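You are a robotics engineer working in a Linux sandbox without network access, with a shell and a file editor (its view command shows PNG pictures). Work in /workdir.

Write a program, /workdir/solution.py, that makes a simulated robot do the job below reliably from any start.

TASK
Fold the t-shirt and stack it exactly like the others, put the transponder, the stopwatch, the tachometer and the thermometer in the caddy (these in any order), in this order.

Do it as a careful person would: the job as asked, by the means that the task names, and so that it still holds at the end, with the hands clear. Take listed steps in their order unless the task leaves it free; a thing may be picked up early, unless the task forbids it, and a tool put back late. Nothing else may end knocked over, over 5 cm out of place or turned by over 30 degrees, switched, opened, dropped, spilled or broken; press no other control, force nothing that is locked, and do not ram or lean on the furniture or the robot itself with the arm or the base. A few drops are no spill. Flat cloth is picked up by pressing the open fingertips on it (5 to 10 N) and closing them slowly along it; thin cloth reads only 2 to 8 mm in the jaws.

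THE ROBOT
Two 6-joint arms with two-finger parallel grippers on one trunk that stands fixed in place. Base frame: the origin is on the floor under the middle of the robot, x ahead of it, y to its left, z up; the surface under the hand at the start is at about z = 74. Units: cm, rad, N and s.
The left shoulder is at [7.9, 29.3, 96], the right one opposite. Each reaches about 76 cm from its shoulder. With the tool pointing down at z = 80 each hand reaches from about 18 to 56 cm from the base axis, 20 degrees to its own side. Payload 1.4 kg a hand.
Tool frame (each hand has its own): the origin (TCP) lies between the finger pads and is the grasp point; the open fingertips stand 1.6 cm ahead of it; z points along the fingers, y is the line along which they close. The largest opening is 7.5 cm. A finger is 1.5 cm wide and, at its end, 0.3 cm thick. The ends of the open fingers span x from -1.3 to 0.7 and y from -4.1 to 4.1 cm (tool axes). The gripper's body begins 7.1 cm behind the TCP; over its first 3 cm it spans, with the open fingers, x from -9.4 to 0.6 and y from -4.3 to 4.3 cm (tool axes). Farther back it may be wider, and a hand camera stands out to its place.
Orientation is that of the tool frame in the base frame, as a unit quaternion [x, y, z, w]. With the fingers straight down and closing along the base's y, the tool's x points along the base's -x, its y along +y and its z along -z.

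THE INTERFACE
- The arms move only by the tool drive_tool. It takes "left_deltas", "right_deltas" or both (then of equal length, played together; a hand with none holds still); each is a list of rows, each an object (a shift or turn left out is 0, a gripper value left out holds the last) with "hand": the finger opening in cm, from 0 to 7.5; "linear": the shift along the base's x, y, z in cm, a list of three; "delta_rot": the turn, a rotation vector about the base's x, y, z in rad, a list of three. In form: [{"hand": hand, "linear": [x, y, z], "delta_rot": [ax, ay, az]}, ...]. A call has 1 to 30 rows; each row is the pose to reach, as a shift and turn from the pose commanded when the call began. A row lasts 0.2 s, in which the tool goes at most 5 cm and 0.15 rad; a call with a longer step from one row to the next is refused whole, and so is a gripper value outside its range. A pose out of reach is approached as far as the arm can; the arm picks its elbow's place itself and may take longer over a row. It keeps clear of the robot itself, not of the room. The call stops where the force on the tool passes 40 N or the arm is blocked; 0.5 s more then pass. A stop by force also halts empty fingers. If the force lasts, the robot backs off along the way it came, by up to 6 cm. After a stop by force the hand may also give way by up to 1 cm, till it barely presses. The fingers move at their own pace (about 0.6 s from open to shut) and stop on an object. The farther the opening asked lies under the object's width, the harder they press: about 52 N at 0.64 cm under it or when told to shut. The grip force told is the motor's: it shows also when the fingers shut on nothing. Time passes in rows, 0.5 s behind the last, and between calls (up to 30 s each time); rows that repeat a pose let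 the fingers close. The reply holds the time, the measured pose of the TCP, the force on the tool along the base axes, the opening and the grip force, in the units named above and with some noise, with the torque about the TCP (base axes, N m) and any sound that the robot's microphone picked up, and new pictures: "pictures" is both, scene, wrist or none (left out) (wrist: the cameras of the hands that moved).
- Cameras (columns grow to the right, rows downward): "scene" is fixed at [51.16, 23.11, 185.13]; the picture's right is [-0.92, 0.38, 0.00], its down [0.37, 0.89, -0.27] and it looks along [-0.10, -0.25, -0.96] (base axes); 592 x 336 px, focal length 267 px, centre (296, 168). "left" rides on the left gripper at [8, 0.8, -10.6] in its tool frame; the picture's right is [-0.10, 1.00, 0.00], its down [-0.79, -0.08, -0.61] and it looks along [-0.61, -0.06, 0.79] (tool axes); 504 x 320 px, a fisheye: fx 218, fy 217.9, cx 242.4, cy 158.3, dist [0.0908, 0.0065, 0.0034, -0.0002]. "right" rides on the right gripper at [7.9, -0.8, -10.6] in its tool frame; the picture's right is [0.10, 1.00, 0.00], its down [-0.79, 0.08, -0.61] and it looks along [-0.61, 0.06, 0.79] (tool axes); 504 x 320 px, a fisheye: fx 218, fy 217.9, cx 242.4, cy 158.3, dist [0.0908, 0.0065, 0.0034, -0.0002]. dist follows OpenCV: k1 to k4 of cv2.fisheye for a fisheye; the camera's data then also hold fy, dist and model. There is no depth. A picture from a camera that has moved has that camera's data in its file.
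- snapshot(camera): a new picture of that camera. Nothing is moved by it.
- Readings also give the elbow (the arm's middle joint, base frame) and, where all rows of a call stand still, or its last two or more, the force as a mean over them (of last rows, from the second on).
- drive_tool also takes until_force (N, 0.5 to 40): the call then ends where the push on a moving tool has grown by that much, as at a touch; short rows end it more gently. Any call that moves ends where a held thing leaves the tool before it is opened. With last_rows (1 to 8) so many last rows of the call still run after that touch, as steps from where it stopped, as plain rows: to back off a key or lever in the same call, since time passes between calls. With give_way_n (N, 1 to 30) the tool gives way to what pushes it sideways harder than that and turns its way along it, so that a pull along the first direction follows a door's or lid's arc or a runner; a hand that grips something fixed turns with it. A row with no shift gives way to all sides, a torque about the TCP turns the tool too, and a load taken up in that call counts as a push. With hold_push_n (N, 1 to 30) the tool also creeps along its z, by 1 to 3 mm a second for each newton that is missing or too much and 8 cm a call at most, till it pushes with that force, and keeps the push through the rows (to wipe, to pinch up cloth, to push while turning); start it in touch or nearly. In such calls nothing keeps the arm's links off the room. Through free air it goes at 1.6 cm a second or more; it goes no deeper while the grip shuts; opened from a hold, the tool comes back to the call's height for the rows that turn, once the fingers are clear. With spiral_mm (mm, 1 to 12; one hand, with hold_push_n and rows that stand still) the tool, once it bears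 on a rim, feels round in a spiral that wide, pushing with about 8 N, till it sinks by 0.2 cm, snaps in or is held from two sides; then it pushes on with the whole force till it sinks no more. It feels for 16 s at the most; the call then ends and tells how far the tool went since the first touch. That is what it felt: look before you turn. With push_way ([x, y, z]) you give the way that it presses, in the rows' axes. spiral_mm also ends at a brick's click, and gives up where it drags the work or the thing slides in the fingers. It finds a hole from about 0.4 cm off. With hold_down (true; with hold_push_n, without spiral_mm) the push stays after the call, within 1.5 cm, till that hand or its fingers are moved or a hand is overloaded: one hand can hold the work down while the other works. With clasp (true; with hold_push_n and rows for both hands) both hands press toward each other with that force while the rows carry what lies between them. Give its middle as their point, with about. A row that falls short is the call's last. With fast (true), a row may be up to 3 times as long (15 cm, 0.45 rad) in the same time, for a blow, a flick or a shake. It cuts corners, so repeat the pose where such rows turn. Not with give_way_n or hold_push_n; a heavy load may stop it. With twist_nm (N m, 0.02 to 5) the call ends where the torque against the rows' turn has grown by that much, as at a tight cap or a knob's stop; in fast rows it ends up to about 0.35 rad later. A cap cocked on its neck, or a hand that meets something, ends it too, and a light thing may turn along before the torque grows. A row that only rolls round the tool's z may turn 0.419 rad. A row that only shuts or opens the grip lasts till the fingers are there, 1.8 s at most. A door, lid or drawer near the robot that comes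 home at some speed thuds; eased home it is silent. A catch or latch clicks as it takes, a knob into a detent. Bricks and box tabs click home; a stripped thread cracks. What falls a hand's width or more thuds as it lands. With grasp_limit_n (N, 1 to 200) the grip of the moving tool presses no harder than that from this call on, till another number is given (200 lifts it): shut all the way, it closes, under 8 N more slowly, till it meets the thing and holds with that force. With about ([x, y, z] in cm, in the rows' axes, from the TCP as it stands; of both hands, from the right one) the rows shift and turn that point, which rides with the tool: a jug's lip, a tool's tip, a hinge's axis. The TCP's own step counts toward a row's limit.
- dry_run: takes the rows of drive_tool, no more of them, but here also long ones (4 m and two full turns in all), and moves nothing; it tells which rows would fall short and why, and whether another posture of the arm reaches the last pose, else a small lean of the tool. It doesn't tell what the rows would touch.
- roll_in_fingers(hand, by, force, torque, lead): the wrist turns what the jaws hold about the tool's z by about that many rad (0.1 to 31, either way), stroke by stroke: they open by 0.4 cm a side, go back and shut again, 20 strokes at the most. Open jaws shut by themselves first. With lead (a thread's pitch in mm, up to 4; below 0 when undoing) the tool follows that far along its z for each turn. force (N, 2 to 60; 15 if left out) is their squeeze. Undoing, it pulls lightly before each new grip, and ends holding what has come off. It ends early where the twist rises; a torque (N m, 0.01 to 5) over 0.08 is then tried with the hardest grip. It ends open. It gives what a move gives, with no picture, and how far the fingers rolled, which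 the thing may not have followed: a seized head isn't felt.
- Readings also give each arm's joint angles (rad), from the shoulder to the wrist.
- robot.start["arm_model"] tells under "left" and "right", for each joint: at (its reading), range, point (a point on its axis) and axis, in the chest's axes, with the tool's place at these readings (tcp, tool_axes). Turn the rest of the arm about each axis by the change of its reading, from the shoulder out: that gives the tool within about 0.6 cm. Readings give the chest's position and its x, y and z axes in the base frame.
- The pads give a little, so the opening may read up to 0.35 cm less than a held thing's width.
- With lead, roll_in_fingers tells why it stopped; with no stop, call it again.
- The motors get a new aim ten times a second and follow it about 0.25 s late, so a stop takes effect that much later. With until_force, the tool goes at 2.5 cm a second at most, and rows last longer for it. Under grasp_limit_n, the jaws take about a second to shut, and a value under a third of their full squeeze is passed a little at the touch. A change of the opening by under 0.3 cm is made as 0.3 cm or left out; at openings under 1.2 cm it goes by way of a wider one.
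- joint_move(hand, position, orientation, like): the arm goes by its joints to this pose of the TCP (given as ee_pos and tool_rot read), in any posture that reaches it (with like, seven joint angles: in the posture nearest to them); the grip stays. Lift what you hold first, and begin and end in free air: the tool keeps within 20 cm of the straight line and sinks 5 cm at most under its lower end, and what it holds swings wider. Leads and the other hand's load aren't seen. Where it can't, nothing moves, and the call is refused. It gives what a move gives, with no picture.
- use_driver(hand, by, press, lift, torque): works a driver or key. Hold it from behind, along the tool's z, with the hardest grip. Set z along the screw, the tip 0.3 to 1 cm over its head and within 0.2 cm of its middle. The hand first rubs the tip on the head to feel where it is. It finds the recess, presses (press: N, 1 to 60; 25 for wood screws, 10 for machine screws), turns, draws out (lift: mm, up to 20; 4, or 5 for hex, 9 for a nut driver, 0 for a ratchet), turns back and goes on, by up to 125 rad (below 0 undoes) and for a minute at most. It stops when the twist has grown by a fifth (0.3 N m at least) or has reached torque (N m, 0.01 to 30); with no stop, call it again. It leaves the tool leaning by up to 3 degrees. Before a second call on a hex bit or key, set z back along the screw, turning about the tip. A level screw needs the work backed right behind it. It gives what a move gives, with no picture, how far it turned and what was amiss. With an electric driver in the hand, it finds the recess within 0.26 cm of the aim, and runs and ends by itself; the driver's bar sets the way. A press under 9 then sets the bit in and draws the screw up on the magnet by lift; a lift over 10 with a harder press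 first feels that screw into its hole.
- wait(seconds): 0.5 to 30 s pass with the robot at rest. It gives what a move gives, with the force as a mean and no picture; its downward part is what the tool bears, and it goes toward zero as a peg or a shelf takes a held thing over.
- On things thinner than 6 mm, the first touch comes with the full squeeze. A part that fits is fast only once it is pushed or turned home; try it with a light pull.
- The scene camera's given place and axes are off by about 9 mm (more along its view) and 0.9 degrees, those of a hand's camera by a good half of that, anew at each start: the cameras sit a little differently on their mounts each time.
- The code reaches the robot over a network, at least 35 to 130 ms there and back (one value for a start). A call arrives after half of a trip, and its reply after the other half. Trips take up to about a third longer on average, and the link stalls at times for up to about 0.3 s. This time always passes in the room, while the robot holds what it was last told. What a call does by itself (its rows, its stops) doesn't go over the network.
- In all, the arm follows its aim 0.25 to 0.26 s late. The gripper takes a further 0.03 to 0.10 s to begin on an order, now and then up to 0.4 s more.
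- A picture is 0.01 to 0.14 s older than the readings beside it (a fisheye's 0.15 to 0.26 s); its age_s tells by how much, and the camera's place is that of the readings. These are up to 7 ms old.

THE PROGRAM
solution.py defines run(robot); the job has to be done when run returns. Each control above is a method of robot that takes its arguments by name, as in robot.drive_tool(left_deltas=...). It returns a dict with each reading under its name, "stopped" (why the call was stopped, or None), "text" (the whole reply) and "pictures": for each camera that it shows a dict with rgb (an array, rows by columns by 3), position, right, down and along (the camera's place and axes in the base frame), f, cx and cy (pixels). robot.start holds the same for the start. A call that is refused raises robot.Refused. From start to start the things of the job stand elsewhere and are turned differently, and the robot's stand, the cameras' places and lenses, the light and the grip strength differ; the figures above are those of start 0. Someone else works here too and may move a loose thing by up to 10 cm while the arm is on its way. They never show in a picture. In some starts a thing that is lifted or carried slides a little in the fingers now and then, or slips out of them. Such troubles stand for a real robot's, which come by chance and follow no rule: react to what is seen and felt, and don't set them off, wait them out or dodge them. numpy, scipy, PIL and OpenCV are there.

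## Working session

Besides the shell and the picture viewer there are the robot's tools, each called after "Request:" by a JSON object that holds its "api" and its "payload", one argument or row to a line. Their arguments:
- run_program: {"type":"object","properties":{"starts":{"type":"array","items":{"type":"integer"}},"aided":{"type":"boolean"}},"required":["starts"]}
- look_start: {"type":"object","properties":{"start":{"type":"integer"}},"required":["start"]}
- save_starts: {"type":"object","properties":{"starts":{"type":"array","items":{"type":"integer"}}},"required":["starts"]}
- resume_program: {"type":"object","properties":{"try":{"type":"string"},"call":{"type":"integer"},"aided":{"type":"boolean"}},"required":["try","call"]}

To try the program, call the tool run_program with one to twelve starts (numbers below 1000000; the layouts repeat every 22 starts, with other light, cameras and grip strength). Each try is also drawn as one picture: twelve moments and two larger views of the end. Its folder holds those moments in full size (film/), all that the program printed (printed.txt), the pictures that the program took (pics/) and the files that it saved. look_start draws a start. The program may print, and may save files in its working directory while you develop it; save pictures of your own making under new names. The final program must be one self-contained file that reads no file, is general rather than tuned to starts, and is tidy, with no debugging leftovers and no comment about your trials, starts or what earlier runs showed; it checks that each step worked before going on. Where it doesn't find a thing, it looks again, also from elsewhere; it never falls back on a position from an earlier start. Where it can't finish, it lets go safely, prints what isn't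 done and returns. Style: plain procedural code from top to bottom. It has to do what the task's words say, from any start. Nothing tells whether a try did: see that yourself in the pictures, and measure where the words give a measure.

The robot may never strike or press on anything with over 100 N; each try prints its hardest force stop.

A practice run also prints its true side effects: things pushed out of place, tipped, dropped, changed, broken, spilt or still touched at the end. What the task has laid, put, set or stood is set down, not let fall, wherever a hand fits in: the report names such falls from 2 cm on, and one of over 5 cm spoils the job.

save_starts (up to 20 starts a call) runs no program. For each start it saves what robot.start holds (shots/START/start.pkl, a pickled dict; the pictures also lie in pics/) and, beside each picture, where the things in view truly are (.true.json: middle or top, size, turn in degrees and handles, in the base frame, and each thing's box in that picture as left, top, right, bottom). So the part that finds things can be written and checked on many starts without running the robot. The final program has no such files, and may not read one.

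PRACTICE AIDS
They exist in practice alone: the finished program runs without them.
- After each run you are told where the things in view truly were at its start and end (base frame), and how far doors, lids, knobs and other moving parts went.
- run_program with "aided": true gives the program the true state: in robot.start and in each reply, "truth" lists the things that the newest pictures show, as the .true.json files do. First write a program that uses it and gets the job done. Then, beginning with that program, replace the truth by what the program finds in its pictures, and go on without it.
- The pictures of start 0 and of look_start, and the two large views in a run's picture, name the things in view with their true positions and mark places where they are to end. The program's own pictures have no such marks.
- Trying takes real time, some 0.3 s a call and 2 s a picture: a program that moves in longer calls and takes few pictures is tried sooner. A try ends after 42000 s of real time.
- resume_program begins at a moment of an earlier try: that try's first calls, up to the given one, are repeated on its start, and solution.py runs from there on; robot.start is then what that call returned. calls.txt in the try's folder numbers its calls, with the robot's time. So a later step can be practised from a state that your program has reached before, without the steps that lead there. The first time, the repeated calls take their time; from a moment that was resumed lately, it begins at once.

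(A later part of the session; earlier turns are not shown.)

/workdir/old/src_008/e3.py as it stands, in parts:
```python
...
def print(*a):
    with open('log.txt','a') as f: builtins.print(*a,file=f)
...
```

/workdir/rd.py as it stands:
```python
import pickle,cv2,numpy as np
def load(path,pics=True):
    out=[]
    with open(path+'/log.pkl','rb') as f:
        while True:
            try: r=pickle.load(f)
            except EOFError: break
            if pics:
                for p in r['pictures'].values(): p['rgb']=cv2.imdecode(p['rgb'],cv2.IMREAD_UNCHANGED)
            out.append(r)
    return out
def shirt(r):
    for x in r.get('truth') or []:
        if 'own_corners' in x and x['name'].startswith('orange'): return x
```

View /workdir/v/s1.png

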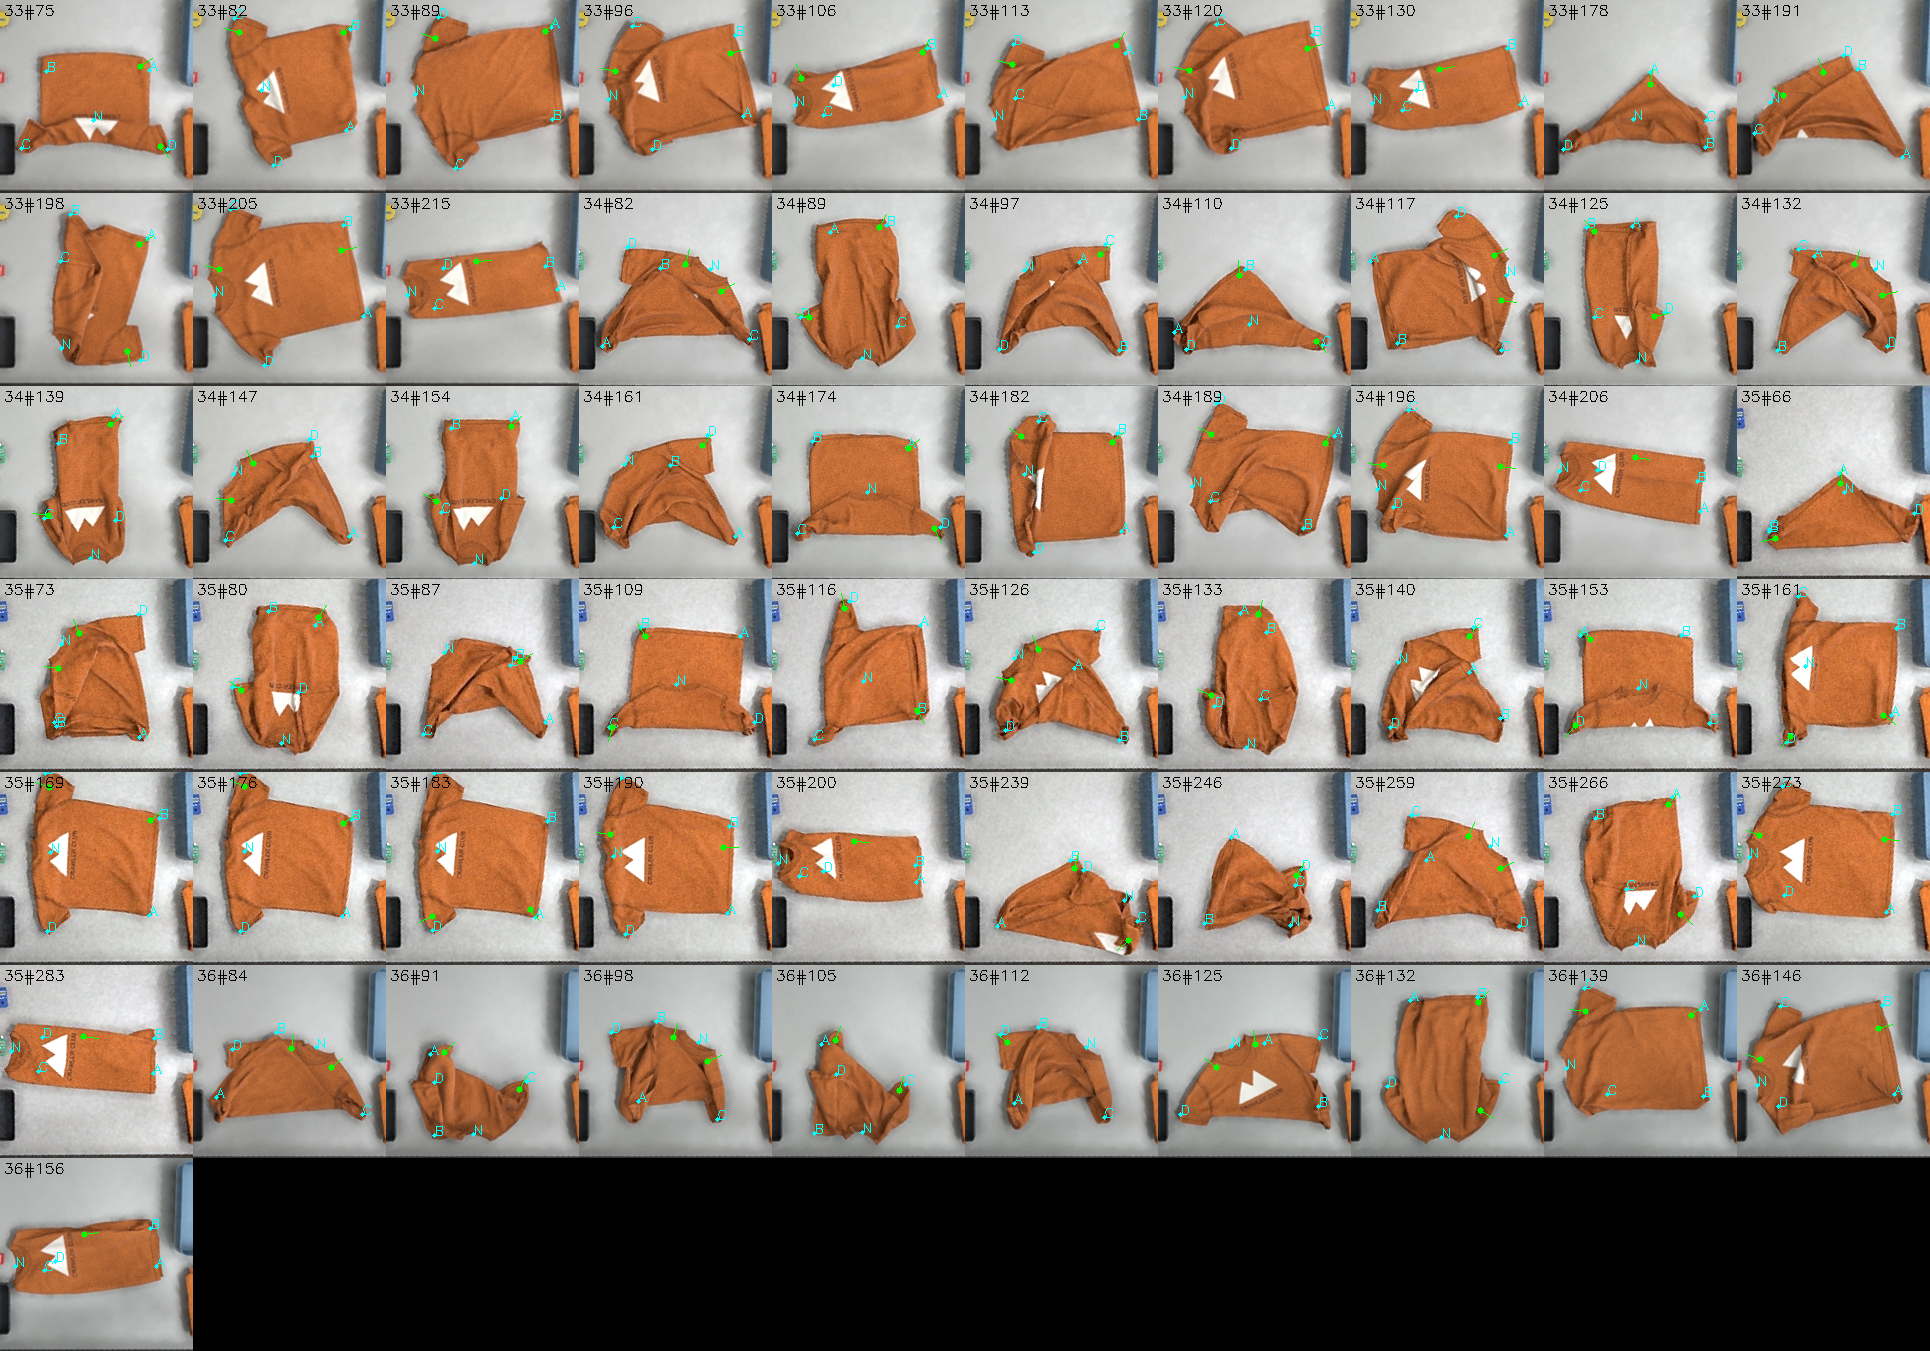

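View /workdir/v/s2.png

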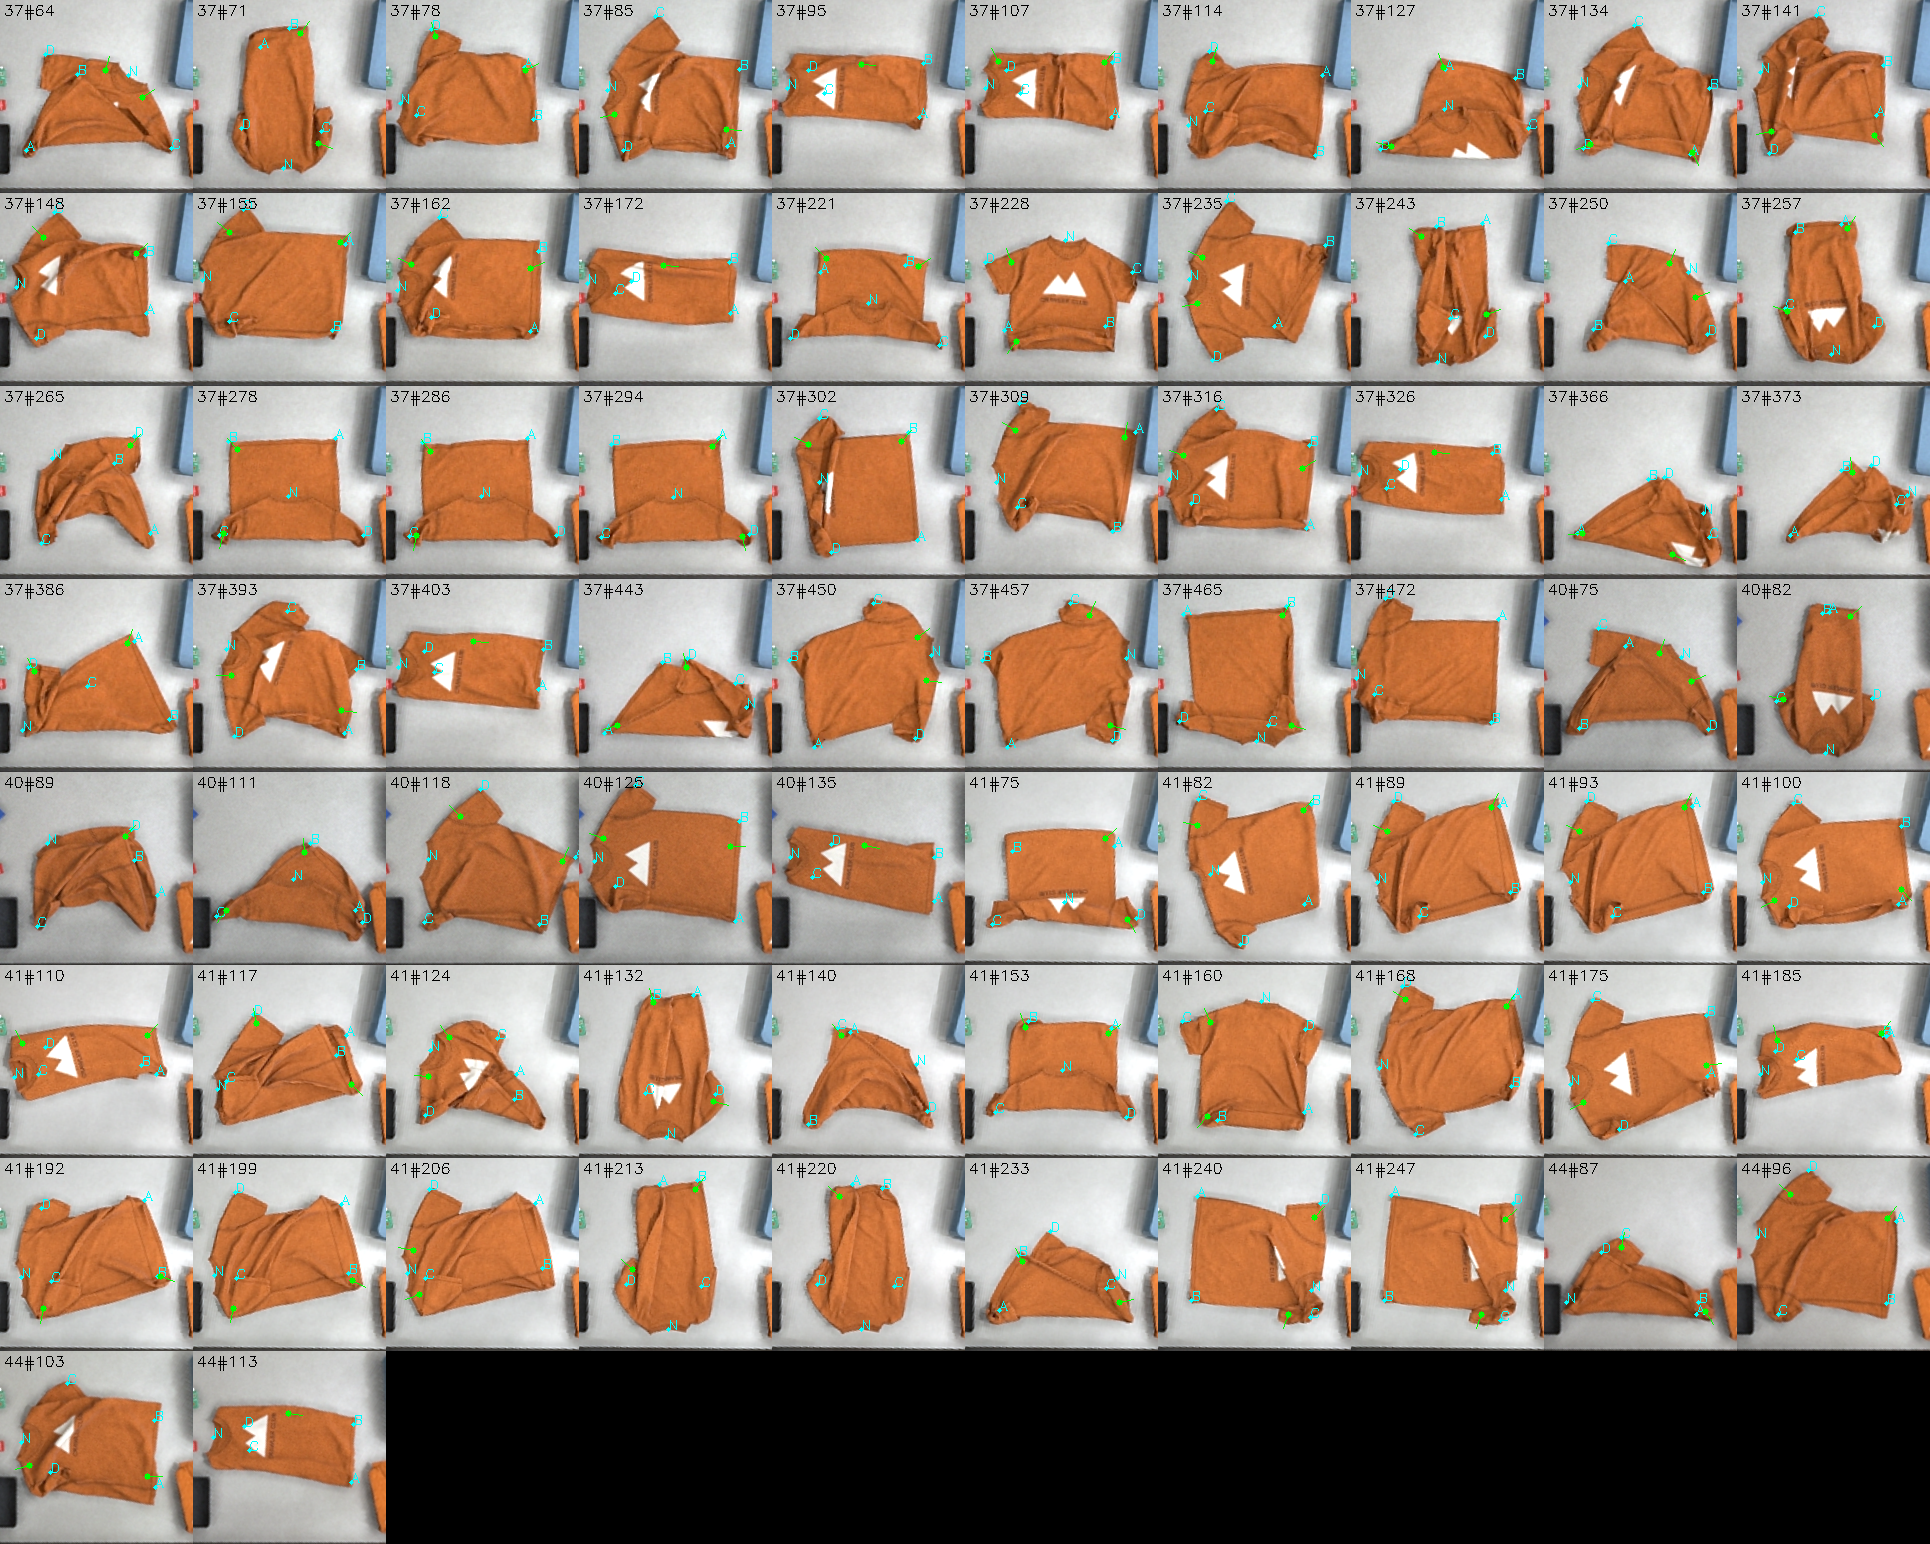

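View /workdir/v/s3.png

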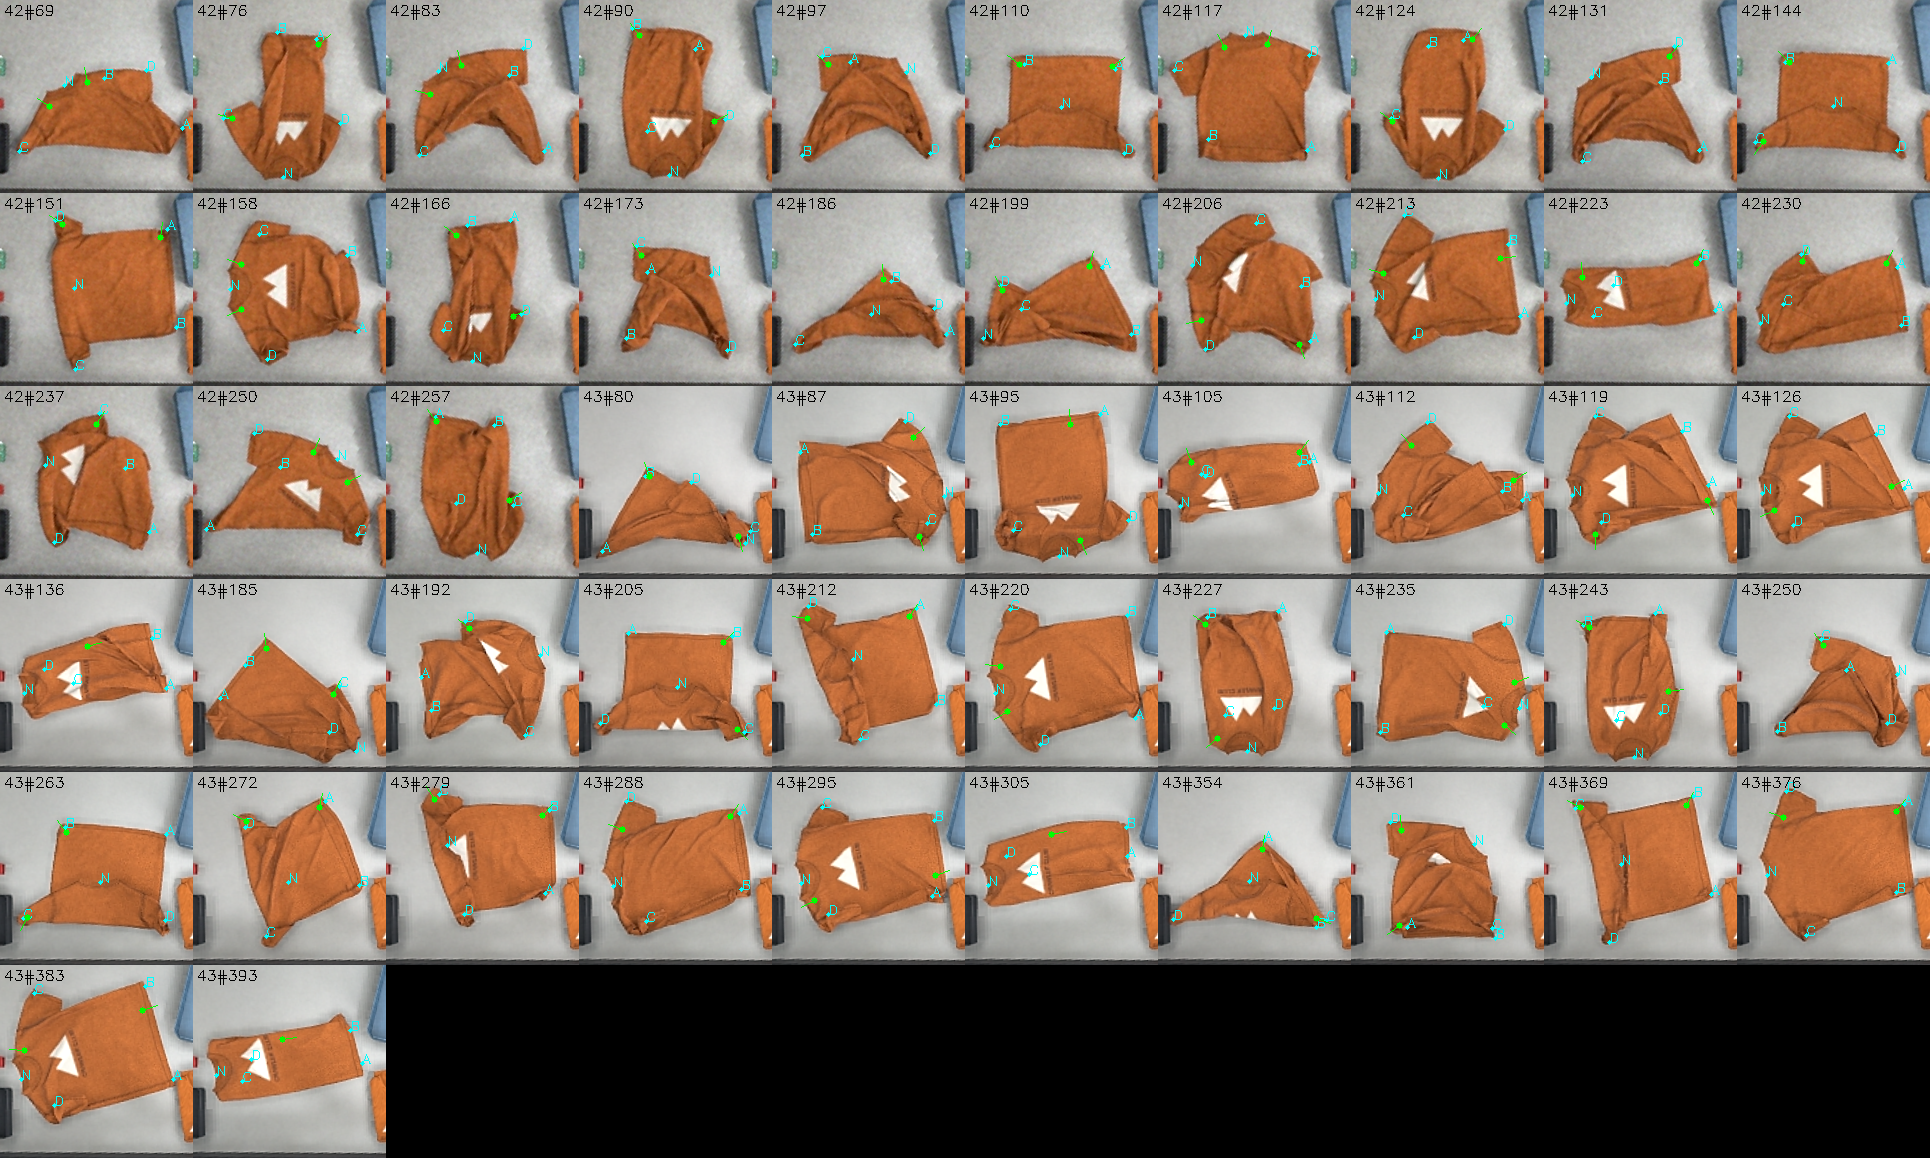

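```bash
cd /workdir && export OMP_NUM_THREADS=1; cat q8.py view9.py; for s in 33 34 35 36 37 38 40 43 44; do grep -h "^END\|^STRIP\|^JUTS\|^PRINT" runs/023_start$s/log.txt | sed "s/^/$s /" | sed 's/  */ /g' | cut -c1-330; done
```

```text
from view6 import *
ims=[]
for a in sys.argv[1:]:
  run,st=a.split(':'); rig,S=states(run,int(st)); P=np.array(rig['boxes']['pile'])
  for n,s in S.items():
    if 'strip/peek' in s['who'] or 'neatly' in s['who']:
        im,to=canvas(rig,s['pic'],7,80.5,P[1],P[0]-21,P[0]+21,21); cv2.polylines(im,[np.array([to(q) for q in placed(P+[0,0,.035,0,0,0],CORNERS*[12.2,10.75])])],True,(0,255,0))
        cv2.putText(im,f"{run}:{st}#{n}",(3,15),0,0.5,(0,255,255)); ims.append(im)
sheet(ims,6)
# view9.py run start: strip, hanging, landed and final views
from view6 import *
ims=[]
for a in sys.argv[1:]:
  run,st=a.split(':'); rig,S=states(run,int(st)); L=load(f'runs/{run}_start{st}'); P=np.array(rig['boxes']['pile'])
  for i,r in enumerate(L):
    if not r['pictures']: continue
    c,p=list(r['pictures'].items())[0]; w=r['who']
    if c=='scene' and (i+1<len(L) and 'stack_strip/pinch' in L[i+1]['who'] or 'neatly' in w):
        if 'neatly' in w:
            im,to=canvas(rig,S[r['n']]['pic'],8,80.5,P[1],P[0]-18.75,P[0]+18.75,29.5); cv2.polylines(im,[np.array([to(q) for q in placed(P,CORNERS*[12.2,10.75])])],True,(0,255,0))
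        else: im,to=canvas(rig,S[r['n']]['pic'],8,75,None,25,62.5,29.5)
        t=S[r['n']]['truth']
        if t:
            for k,q in zip('ABCDN',t['own_corners']+[t['neck']]): cv2.putText(im,k,to(q),0,0.45,(255,255,0))
    elif c!='scene' and ('strip/peek' in w or 'neatly' in w): im=p['rgb'][:,:,::-1]
    else: continue
    im=cv2.resize(im,(472,300)); cv2.putText(im,f"{run}:{st}#{r['n']}{c[0]}",(3,15),0,0.5,(0,255,255)); ims.append(im)
sheet(ims,4)
33 STRIP [10. 10.5 10.5 9.9 9.5 9.2 8.5] [11.1 10.5 9.7 9.1 8.5 8.3 10.6] neck 0.19 [1.2 0.1] v [-0.3 0.3 47.5] umax 11.2 white 0.0 axis -0.8 -0.004
33 STRIP [10.3 11.2 11. 10.7 10.2 10. 9.1] [11.5 10.9 10.5 10.1 9.4 9.4 11.1] neck 0.17 [0.9 0.6] v [-0.9 -0.4 47.2] umax 11.7 white 59.125 axis -1.4 0.019
33 JUTS [3. 1.6 1.4]
33 PRINT [ 2.9 -1.1] 79
33 END False A[ 38.5 -34.5 78.3] B[ 37.1 -47.6 78.5] C[ 35. -40.8 78.7] D[ 34.8 -31. 78.4] N[ 42. -37.4 77.6] top 82.4 open 0.31 [[40.6, -49.1, 78.2], [40.9, -29.2, 78.9], [19.9, -27.7, 79.4], [20.3, -48.9, 79.7]] [([29.7, -39.5, 77.1], -91.0), ([29.5, -40.5, 75.0], -94.0)]
33 STRIP [9.5 9.5 9.6 9.7 9.5 9.4 9.1] [10.3 9. 9.3 9.5 9.4 9.4 9.6] neck 0.14 [-0.6 0.3] v [-2. -0.5 47.3] umax 10.3 white 63.75 axis -1.6 0.058
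33 JUTS [0.2 1.5 0.9]
33 PRINT [0.8 0.2] 68
33 END True A[ 42. -32.8 78.4] B[ 38.7 -46.7 79.2] C[ 36.1 -38.7 79.2] D[ 30.5 -40.1 78.7] N[ 42.1 -36.9 79.5] top 83.0 open 0.28 [[40.7, -29.9, 81.2], [20.1, -28.4, 79.8], [19.1, -48.4, 78.8], [37.3, -51.3, 77.4]] [([29.7, -39.5, 77.1], -91.0), ([29.5, -40.5, 75.0], -94.0)]
34 STRIP [10.4 10.4 10.4 10.1 10. 9.5 9.1] [10.6 10.4 10.3 10.2 9.9 9.7 9.5] neck 0.22 [0.6 0.1] v [-0.2 0.8 47. ] umax 10.6 white 57.3125 axis -1.0 0.044
34 JUTS [1.2 1.3 1.6]
34 PRINT [ 2.2 -1.5] 68
34 END True A[ 37.2 -25.4 78.6] B[ 35.6 -41.8 78.3] C[ 35. -33.7 78.7] D[ 33.7 -29.9 78.7] N[ 42.6 -30.7 77.4] top 82.4 open 0.31 [[40.3, -43.8, 79.2], [42.0, -24.2, 80.6], [18.4, -23.6, 80.0], [20.2, -44.6, 78.6]] [([30.1, -33.9, 77.1], -85.0), ([30.3, -34.5, 75.0], -88.0)]
35 STRIP [ 9.8 10.4 10.9 10.9 10.5 10. 9.6] [10.7 10.1 10.1 10.4 10.5 9.9 10.3] neck 0.28 [0.7 0.3] v [ 0.7 1.5 47. ] umax 10.9 white 52.5625 axis -0.5 -0.001
35 JUTS [3.6 0.5 2.2]
35 PRINT [ 3.5 -1.6] 59
35 END False A[ 34.1 -34.1 79.1] B[ 33.9 -42.2 78.3] C[ 37.2 -36.6 78.5] D[ 34.4 -33.9 80. ] N[ 43.9 -36.2 76.1] top 83.0 open 0.32 [[41.6, -48.4, 79.2], [40.1, -28.7, 78.6], [19.1, -30.1, 80.6], [18.4, -51.0, 79.2]] [([30.0, -40.2, 77.1], -87.0), ([30.0, -40.8, 75.0], -89.0)]
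35 STRIP [9.5 9.6 9.5 9.5 9.5 9.3 9.2] [10.7 8.6 9.1 9.4 9.4 9.5 9.4] neck 0.11 [ 0. -0.1] v [-0.9 0.1 47.4] umax 10.9 white 61.3125 axis -0.6 0.019
35 JUTS [1.5 1.6 0.8]
35 PRINT [1.5 0. ] 70
35 END True A[ 38.8 -34. 78.7] B[ 39. -49.5 78.8] C[ 35.2 -40.7 78.6] D[ 33.3 -41. 78.6] N[ 41.5 -37.4 78.2] top 83.3 open 0.3 [[39.0, -51.5, 78.8], [40.8, -29.4, 80.1], [18.0, -31.0, 80.0], [20.1, -50.7, 79.4]] [([30.0, -40.2, 77.1], -87.0), ([30.0, -40.8, 75.0], -89.0)]
36 STRIP [10. 10.4 10.8 10.9 10.9 10.4 9.8] [10.4 10.5 10.6 10. 10.1 10.6 10.8] neck 0.12 [-0.1 0.6] v [-0.5 -0.1 47.2] umax 10.9 white 58.9375 axis -1.0 0.023
36 JUTS [0.3 1.4 0.2]
36 PRINT [ 1.7 -1.2] 73
36 END True A[ 37. -36.2 80.3] B[ 37.1 -53. 78.2] C[ 35. -44.6 78.9] D[ 33.1 -35.1 79.7] N[ 41.5 -40.9 78.3] top 83.0 open 0.3 [[41.2, -33.2, 80.2], [19.5, -31.8, 80.0], [19.1, -52.4, 79.6], [38.7, -54.3, 78.7]] [([30.1, -42.8, 77.1], -89.0), ([29.9, -43.6, 75.0], -91.0)]
37 STRIP [11.9 10.2 10.1 9.8 9.8 9.6 10. ] [10.4 10.8 10.7 10.1 10. 9.7 9.7] neck 0.23 [-1.2 -1.8] v [ 1.6 2.1 48. ] umax 11.9 white 60.375 axis 1.6 0.0
37 STRIP [ 9.7 10.5 10.8 10.8 10.6 10.5 9.9] [11.2 10.4 9.8 9.9 10.2 10.6 10.8] neck 0.11 [-0.4 -0.2] v [-0.5 -0.1 47.2] umax 11.2 white 58.1875 axis -1.5 0.031
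37 JUTS [2.1 0.9 0.8]
37 PRINT [ 2.5 -2.2] 75
37 END False A[ 39.1 -31.9 79.2] B[ 35.5 -43.2 78.5] C[ 32.8 -37.3 80.1] D[ 33.9 -30.9 80.3] N[ 42. -37. 78.2] top 83.0 open 0.31 [[40.7, -26.2, 80.3], [19.8, -27.5, 80.1], [19.4, -47.0, 80.3], [40.7, -48.6, 78.7]] [([30.1, -37.8, 77.1], -89.0), ([29.9, -38.6, 75.0], -91.0)]
37 STRIP [10.5 11. 10.9 10.8 10.7 10.4 9.5] [11.5 10.5 10.5 10.5 10.6 10.2 10.3] neck 0.15 [-0.1 -0. ] v [-0.1 0.6 47. ] umax 11.5 white 58.875 axis 0.2 0.009
37 JUTS [2.1 2.7 2. ]
37 PRINT [ 2.4 -0.8] 72
37 END False A[ 37.5 -32.5 79.2] B[ 32.6 -47.8 78.2] C[ 35. -41.7 78.9] D[ 33.7 -33.4 79.2] N[ 43.7 -34.4 76.6] top 82.6 open 0.33 [[40.5, -47.5, 78.4], [41.3, -26.7, 79.7], [19.9, -26.7, 80.5], [19.6, -48.1, 79.9]] [([30.1, -37.8, 77.1], -89.0), ([29.9, -38.6, 75.0], -91.0)]
37 STRIP [11.5 11.4 11.2 11. 10.7 10.6 10.7] [10.7 11.5 11.4 11.3 11. 10.2 10.6] neck 0.05 [-1.2 -1.4] v [ 0.5 1.4 47.5] umax 11.6 white 57.5625 axis 1.0 0.001
37 JUTS [2.7 2.4 0.9]
37 PRINT [2.2 0.6] 65
37 END False A[ 38.1 -32.3 78.6] B[ 33.5 -45.5 78.5] C[ 33.8 -42.4 79.8] D[ 36.2 -33.9 79.4] N[ 42.3 -37.1 78. ] top 83.2 open 0.33 [[42.1, -26.2, 78.9], [19.6, -25.8, 79.0], [19.9, -49.3, 80.7], [38.9, -48.9, 77.6]] [([30.1, -37.8, 77.1], -89.0), ([29.9, -38.6, 75.0], -91.0)]
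38 STRIP [ 9. 9.8 10.4 10.5 10.3 10.1 9.9] [ 9.5 9.5 9.9 10.1 10.2 10.4 10.3] neck 0.24 [-1.2 0.8] v [-1.2 -0.5 47.3] umax 10.5 white 66.5 axis -0.5 0.007
38 JUTS [3.3 0.3 1.9]
38 END False A[ 32.2 -25.3 78.3] B[ 32.6 -33.7 79.2] C[ 34.4 -32.7 78.2] D[ 32.6 -25.1 79.1] N[ 41.9 -25.5 77.9] top 83.5 open 0.31 [[40.5, -36.6, 78.8], [37.7, -17.4, 80.5], [17.4, -21.0, 80.5], [18.6, -42.1, 79.4]] [([29.4, -30.2, 77.1], -87.0), ([29.5, -30.8, 75.0], -89.0)]
38 STRIP [10.8 10.9 10.8 10.8 10.7 10.9 12. ] [10.5 12.4 11.6 11.3 10.7 10.9 11. ] neck 0.18 [-0.6 0.6] v [ 1.2 2.6 47.1] umax 12.4 white 38.3125 axis 1.8 -0.014
40 STRIP [10.5 10.5 10.2 10. 9.9 9.6 9.1] [11.8 9.9 9.9 9.9 9.9 9.8 9.7] neck 0.13 [-0.2 0.2] v [-1.5 -0.5 47.3] umax 11.9 white 63.4375 axis -1.9 0.059
40 JUTS [1.8 1.7 0.2]
40 PRINT [-0.4 -0.1] 64
40 END True A[ 38.9 -18.7 79.4] B[ 36.5 -34.5 78.3] C[ 36. -28.4 78.7] D[ 32.5 -25.9 78.7] N[ 39.8 -25.3 78.5] top 83.0 open 0.29 [[37.3, -39.3, 78.2], [39.3, -18.0, 79.4], [17.1, -17.5, 79.9], [18.8, -37.5, 79.5]] [([29.9, -27.5, 77.1], -87.0), ([29.9, -28.1, 75.0], -89.0)]
43 STRIP [ 9. 9.6 9.8 9.8 9.4 9.5 11.5] [ 8.3 9.2 9.6 9.9 10.1 10.3 9.9] neck 0.32 [-5.2 0.6] v [ 0.8 2.2 48.6] umax 11.5 white 0.0 axis -1.5 0.095
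43 STRIP [12.4 10.6 10.7 10.3 9.5 9.5 10.1] [10.7 11.3 11.2 10.5 10. 9.7 9.3] neck 0.27 [-0.9 -1. ] v [ 1.3 2.4 47.4] umax 12.4 white 54.6875 axis 0.8 -0.017
43 JUTS [ 1.8 0.7 -0.6]
43 PRINT [-1.4 3. ] 61
43 END False A[ 37.7 -32.4 78.4] B[ 39. -49.2 78.3] C[ 27.3 -40.2 78.8] D[ 33.2 -42.6 79.5] N[ 41.8 -37.7 79.2] top 82.4 open 0.3 [[39.4, -51.0, 77.0], [39.8, -28.6, 79.7], [18.9, -28.8, 80.2], [20.0, -52.0, 78.8]] [([30.7, -40.3, 77.1], -86.0), ([30.8, -40.9, 75.0], -89.0)]
43 STRIP [10.8 10.8 10.8 10.7 10.5 10.4 10.5] [ 9.6 10.9 11.4 11.3 11. 10.4 10. ] neck 0.2 [-1.7 -0.6] v [-1.2 0.1 47.6] umax 11.4 white 59.625 axis 0.3 0.03
43 JUTS [ 1.7 1.2 -0.7]
43 PRINT [-0.9 3.4] 67
43 END False A[ 40.1 -34.1 78.4] B[ 40.9 -44.9 79.3] C[ 35.1 -49. 78.8] D[ 36.2 -41. 79.1] N[ 40.8 -35.9 79.6] top 82.6 open 0.3 [[37.0, -51.4, 78.5], [39.7, -27.4, 80.9], [19.2, -29.0, 79.6], [20.6, -51.9, 79.5]] [([30.7, -40.3, 77.1], -86.0), ([30.8, -40.9, 75.0], -89.0)]
43 STRIP [ 9.5 9.9 10. 10.2 10.1 10. 9.6] [11.2 9.2 9.2 9.3 9.2 10.1 10.4] neck 0.11 [ 0.1 -0.4] v [-0.6 0.2 47. ] umax 11.2 white 62.0625 axis -2.4 0.063
43 JUTS [-0.1 1.2 -0.7]
43 PRINT [-0.1 -1.1] 67
43 END True A[ 39.4 -35.1 78.8] B[ 40.3 -44.7 78.4] C[ 37. -41. 78.7] D[ 32.5 -36.9 79.1] N[ 40.2 -39.1 78.5] top 82.4 open 0.28 [[39.4, -51.8, 78.7], [38.8, -29.7, 79.8], [18.4, -30.9, 79.8], [19.7, -50.8, 79.7]] [([30.7, -40.3, 77.1], -86.0), ([30.8, -40.9, 75.0], -89.0)]
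44 STRIP [11.8 11.4 10.7 10.3 10. 10.2 10.8] [10.4 10.9 11.5 11.6 11. 10.2 9.5] neck 0.11 [-1. -0.7] v [ 0.4 1. 47.5] umax 11.8 white 61.5 axis 1.7 -0.009
44 JUTS [ 0.2 1.1 -0.3]
44 PRINT [-0. -1.6] 68
44 END True A[ 33. -23.1 78.7] B[ 37.6 -41.2 78.4] C[ 31.4 -33.5 79.5] D[ 31.8 -31. 78.7] N[ 38.6 -30.3 78.3] top 83.4 open 0.27 [[36.9, -43.2, 77.8], [37.8, -21.1, 79.5], [16.5, -25.2, 80.3], [20.3, -45.0, 79.6]] [([30.4, -32.9, 77.1], -83.0), ([30.7, -33.3, 75.0], -85.0)]
```

```bash
cd /workdir && export OMP_NUM_THREADS=1; python q8.py 023:33 023:34 023:35 023:36 023:37 023:38 023:40 023:43 023:44; python - <<'E'
from rd import *
L=load('runs/023_start44',False)
for r in L[::-1]:
    t=[x for x in r.get('truth') or [] if 'shirt' in x['name']]
    if t:
        for x in t: print(x)
        break
E
```

```text
{'name': 'orange club t-shirt', 'centre': [27.3, -32.8, 80.1], 'corners': [[36.9, -43.2, 77.8], [37.8, -21.1, 79.5], [16.5, -25.2, 80.3], [20.3, -45.0, 79.6]], 'top_z': 83.4, 'own_corners': [[33.0, -23.1, 78.7], [37.6, -41.2, 78.4], [31.4, -33.5, 79.5], [31.8, -31.0, 78.7]], 'lies_open': 0.27, 'neck': [38.6, -30.3, 78.3]}
{'name': 'folded club t-shirt', 'centre': [30.4, -32.9, 77.1], 'size': [21.5, 24.4, 2.1], 'yaw': -83.0, 'tilt': 0, 'foot_top_z': [76.1, 78.1]}
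{'name': 'folded club t-shirt', 'centre': [30.7, -33.3, 75.0], 'size': [21.5, 24.4, 2.1], 'yaw': -85.0, 'tilt': 0, 'foot_top_z': [73.8, 76.2]}
```

View /workdir/v/s.png

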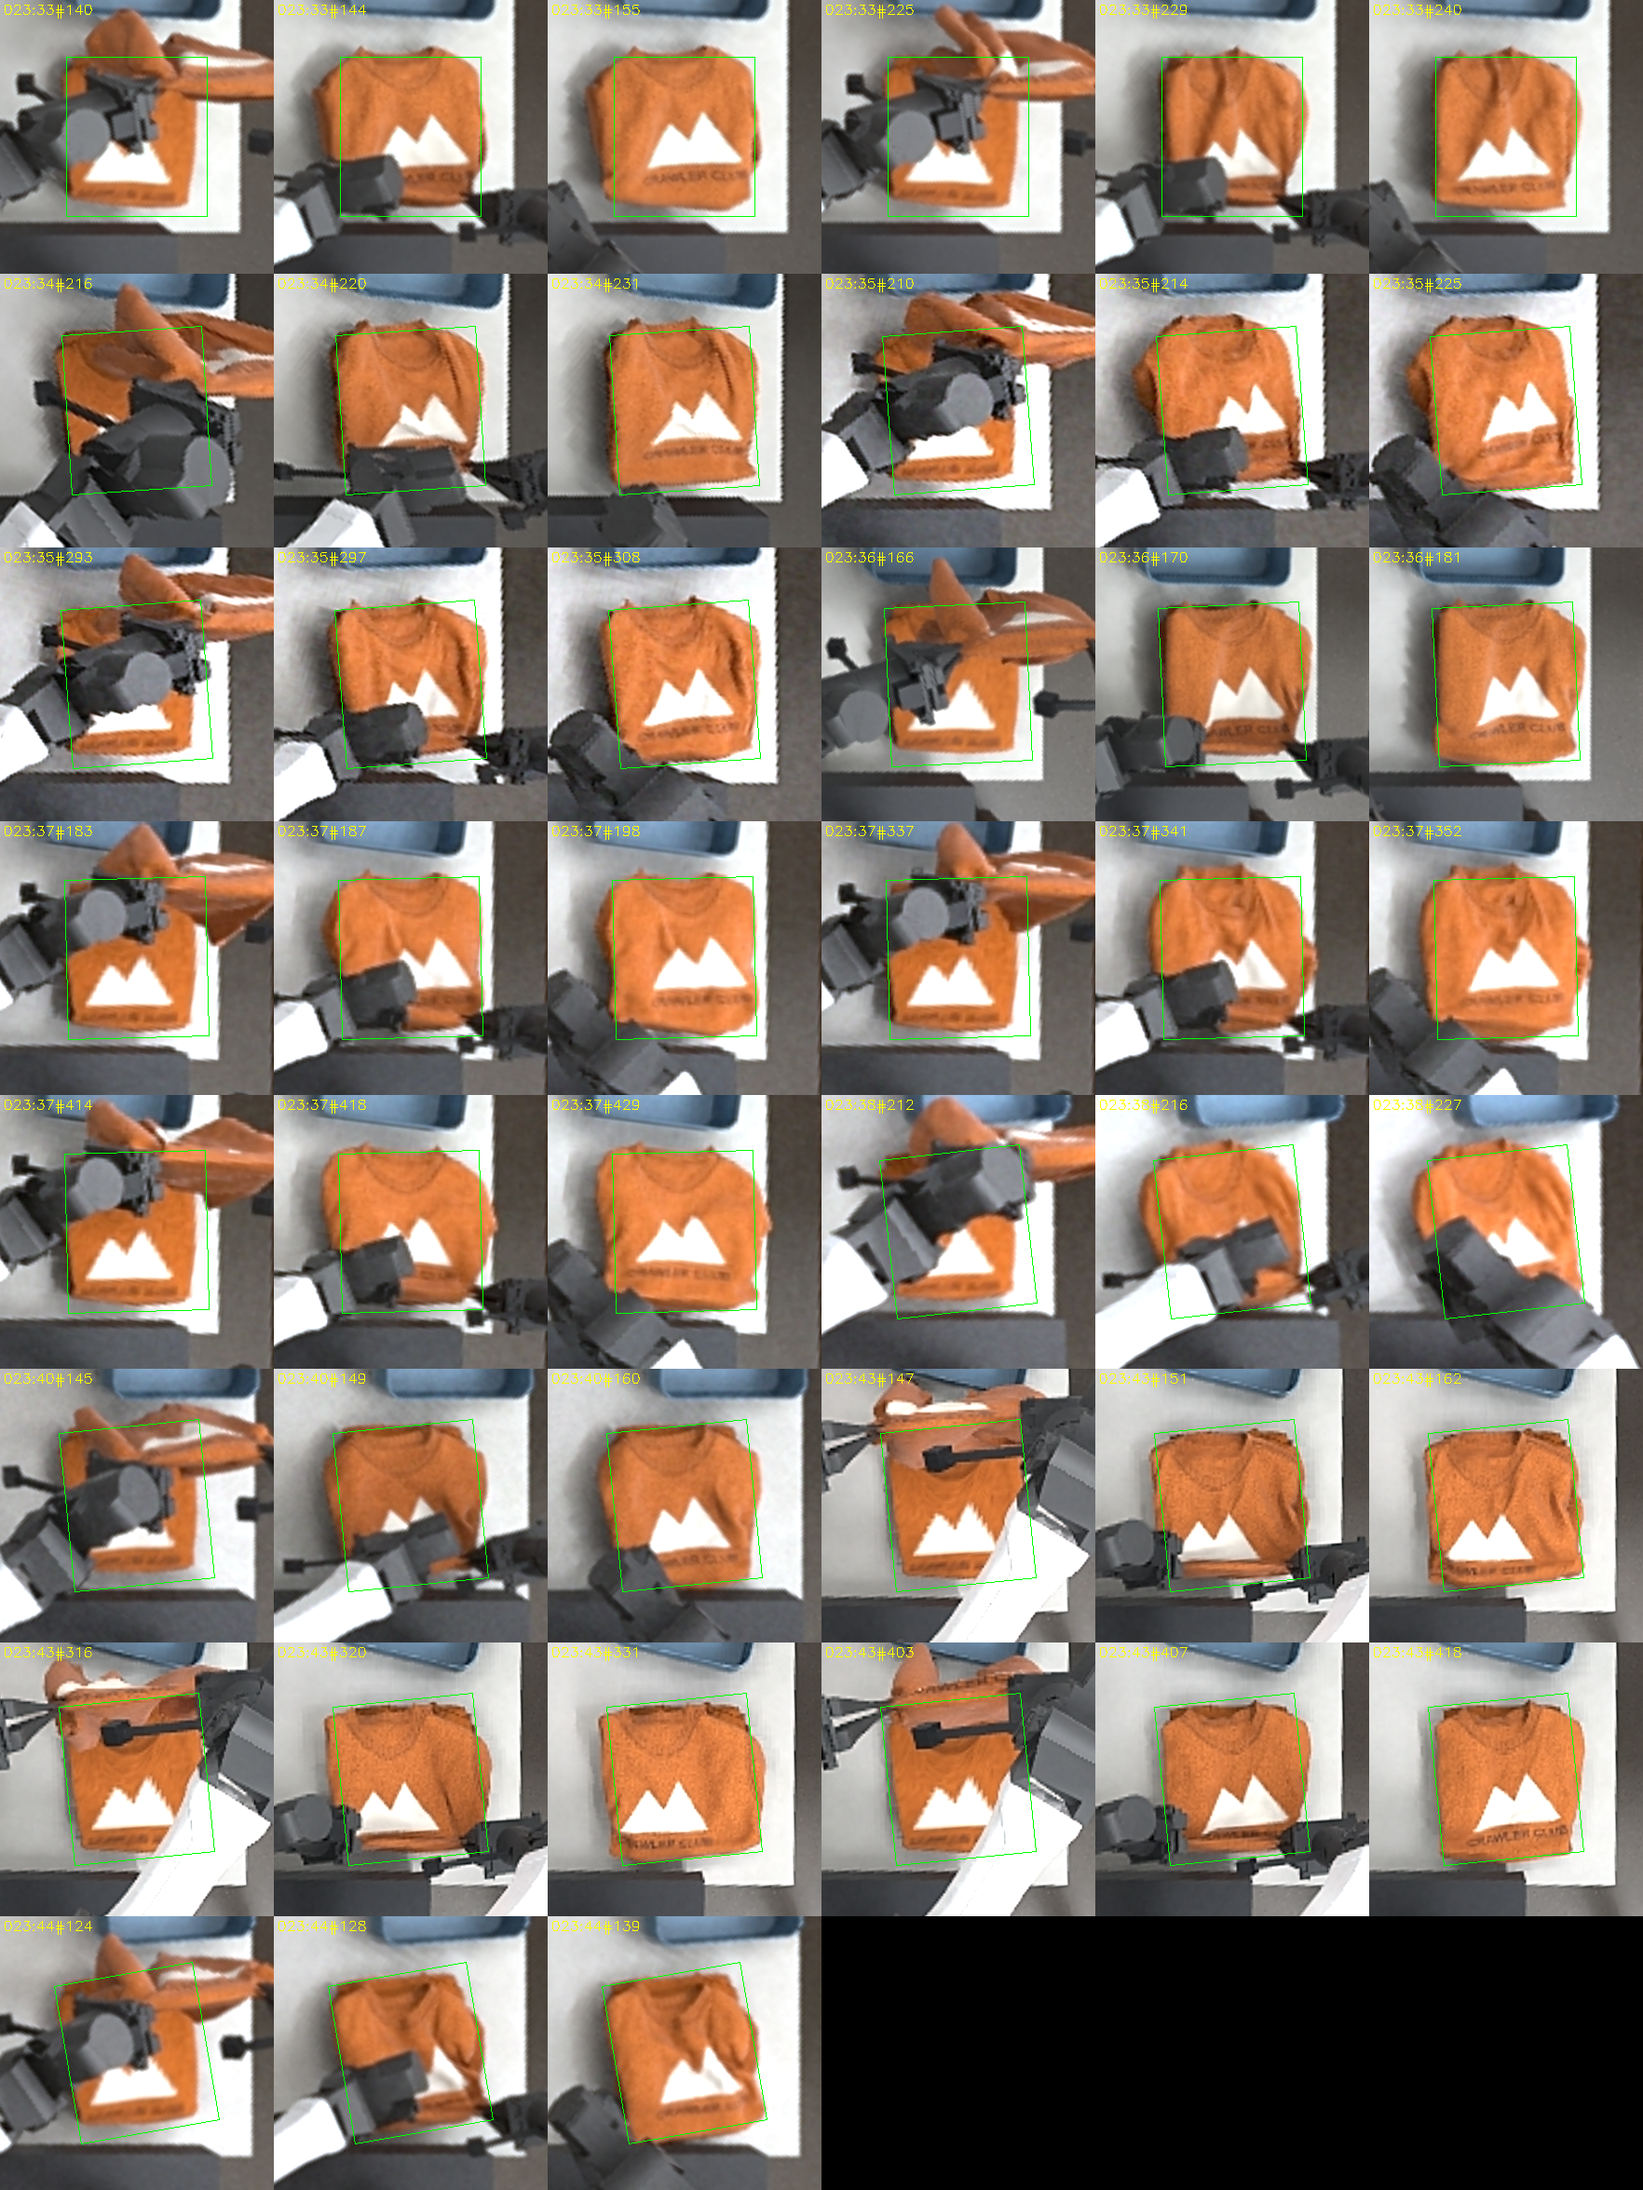

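```bash
cd /workdir && export OMP_NUM_THREADS=1; python view9.py 023:35 023:36 023:44
```

```text
(no output)
```

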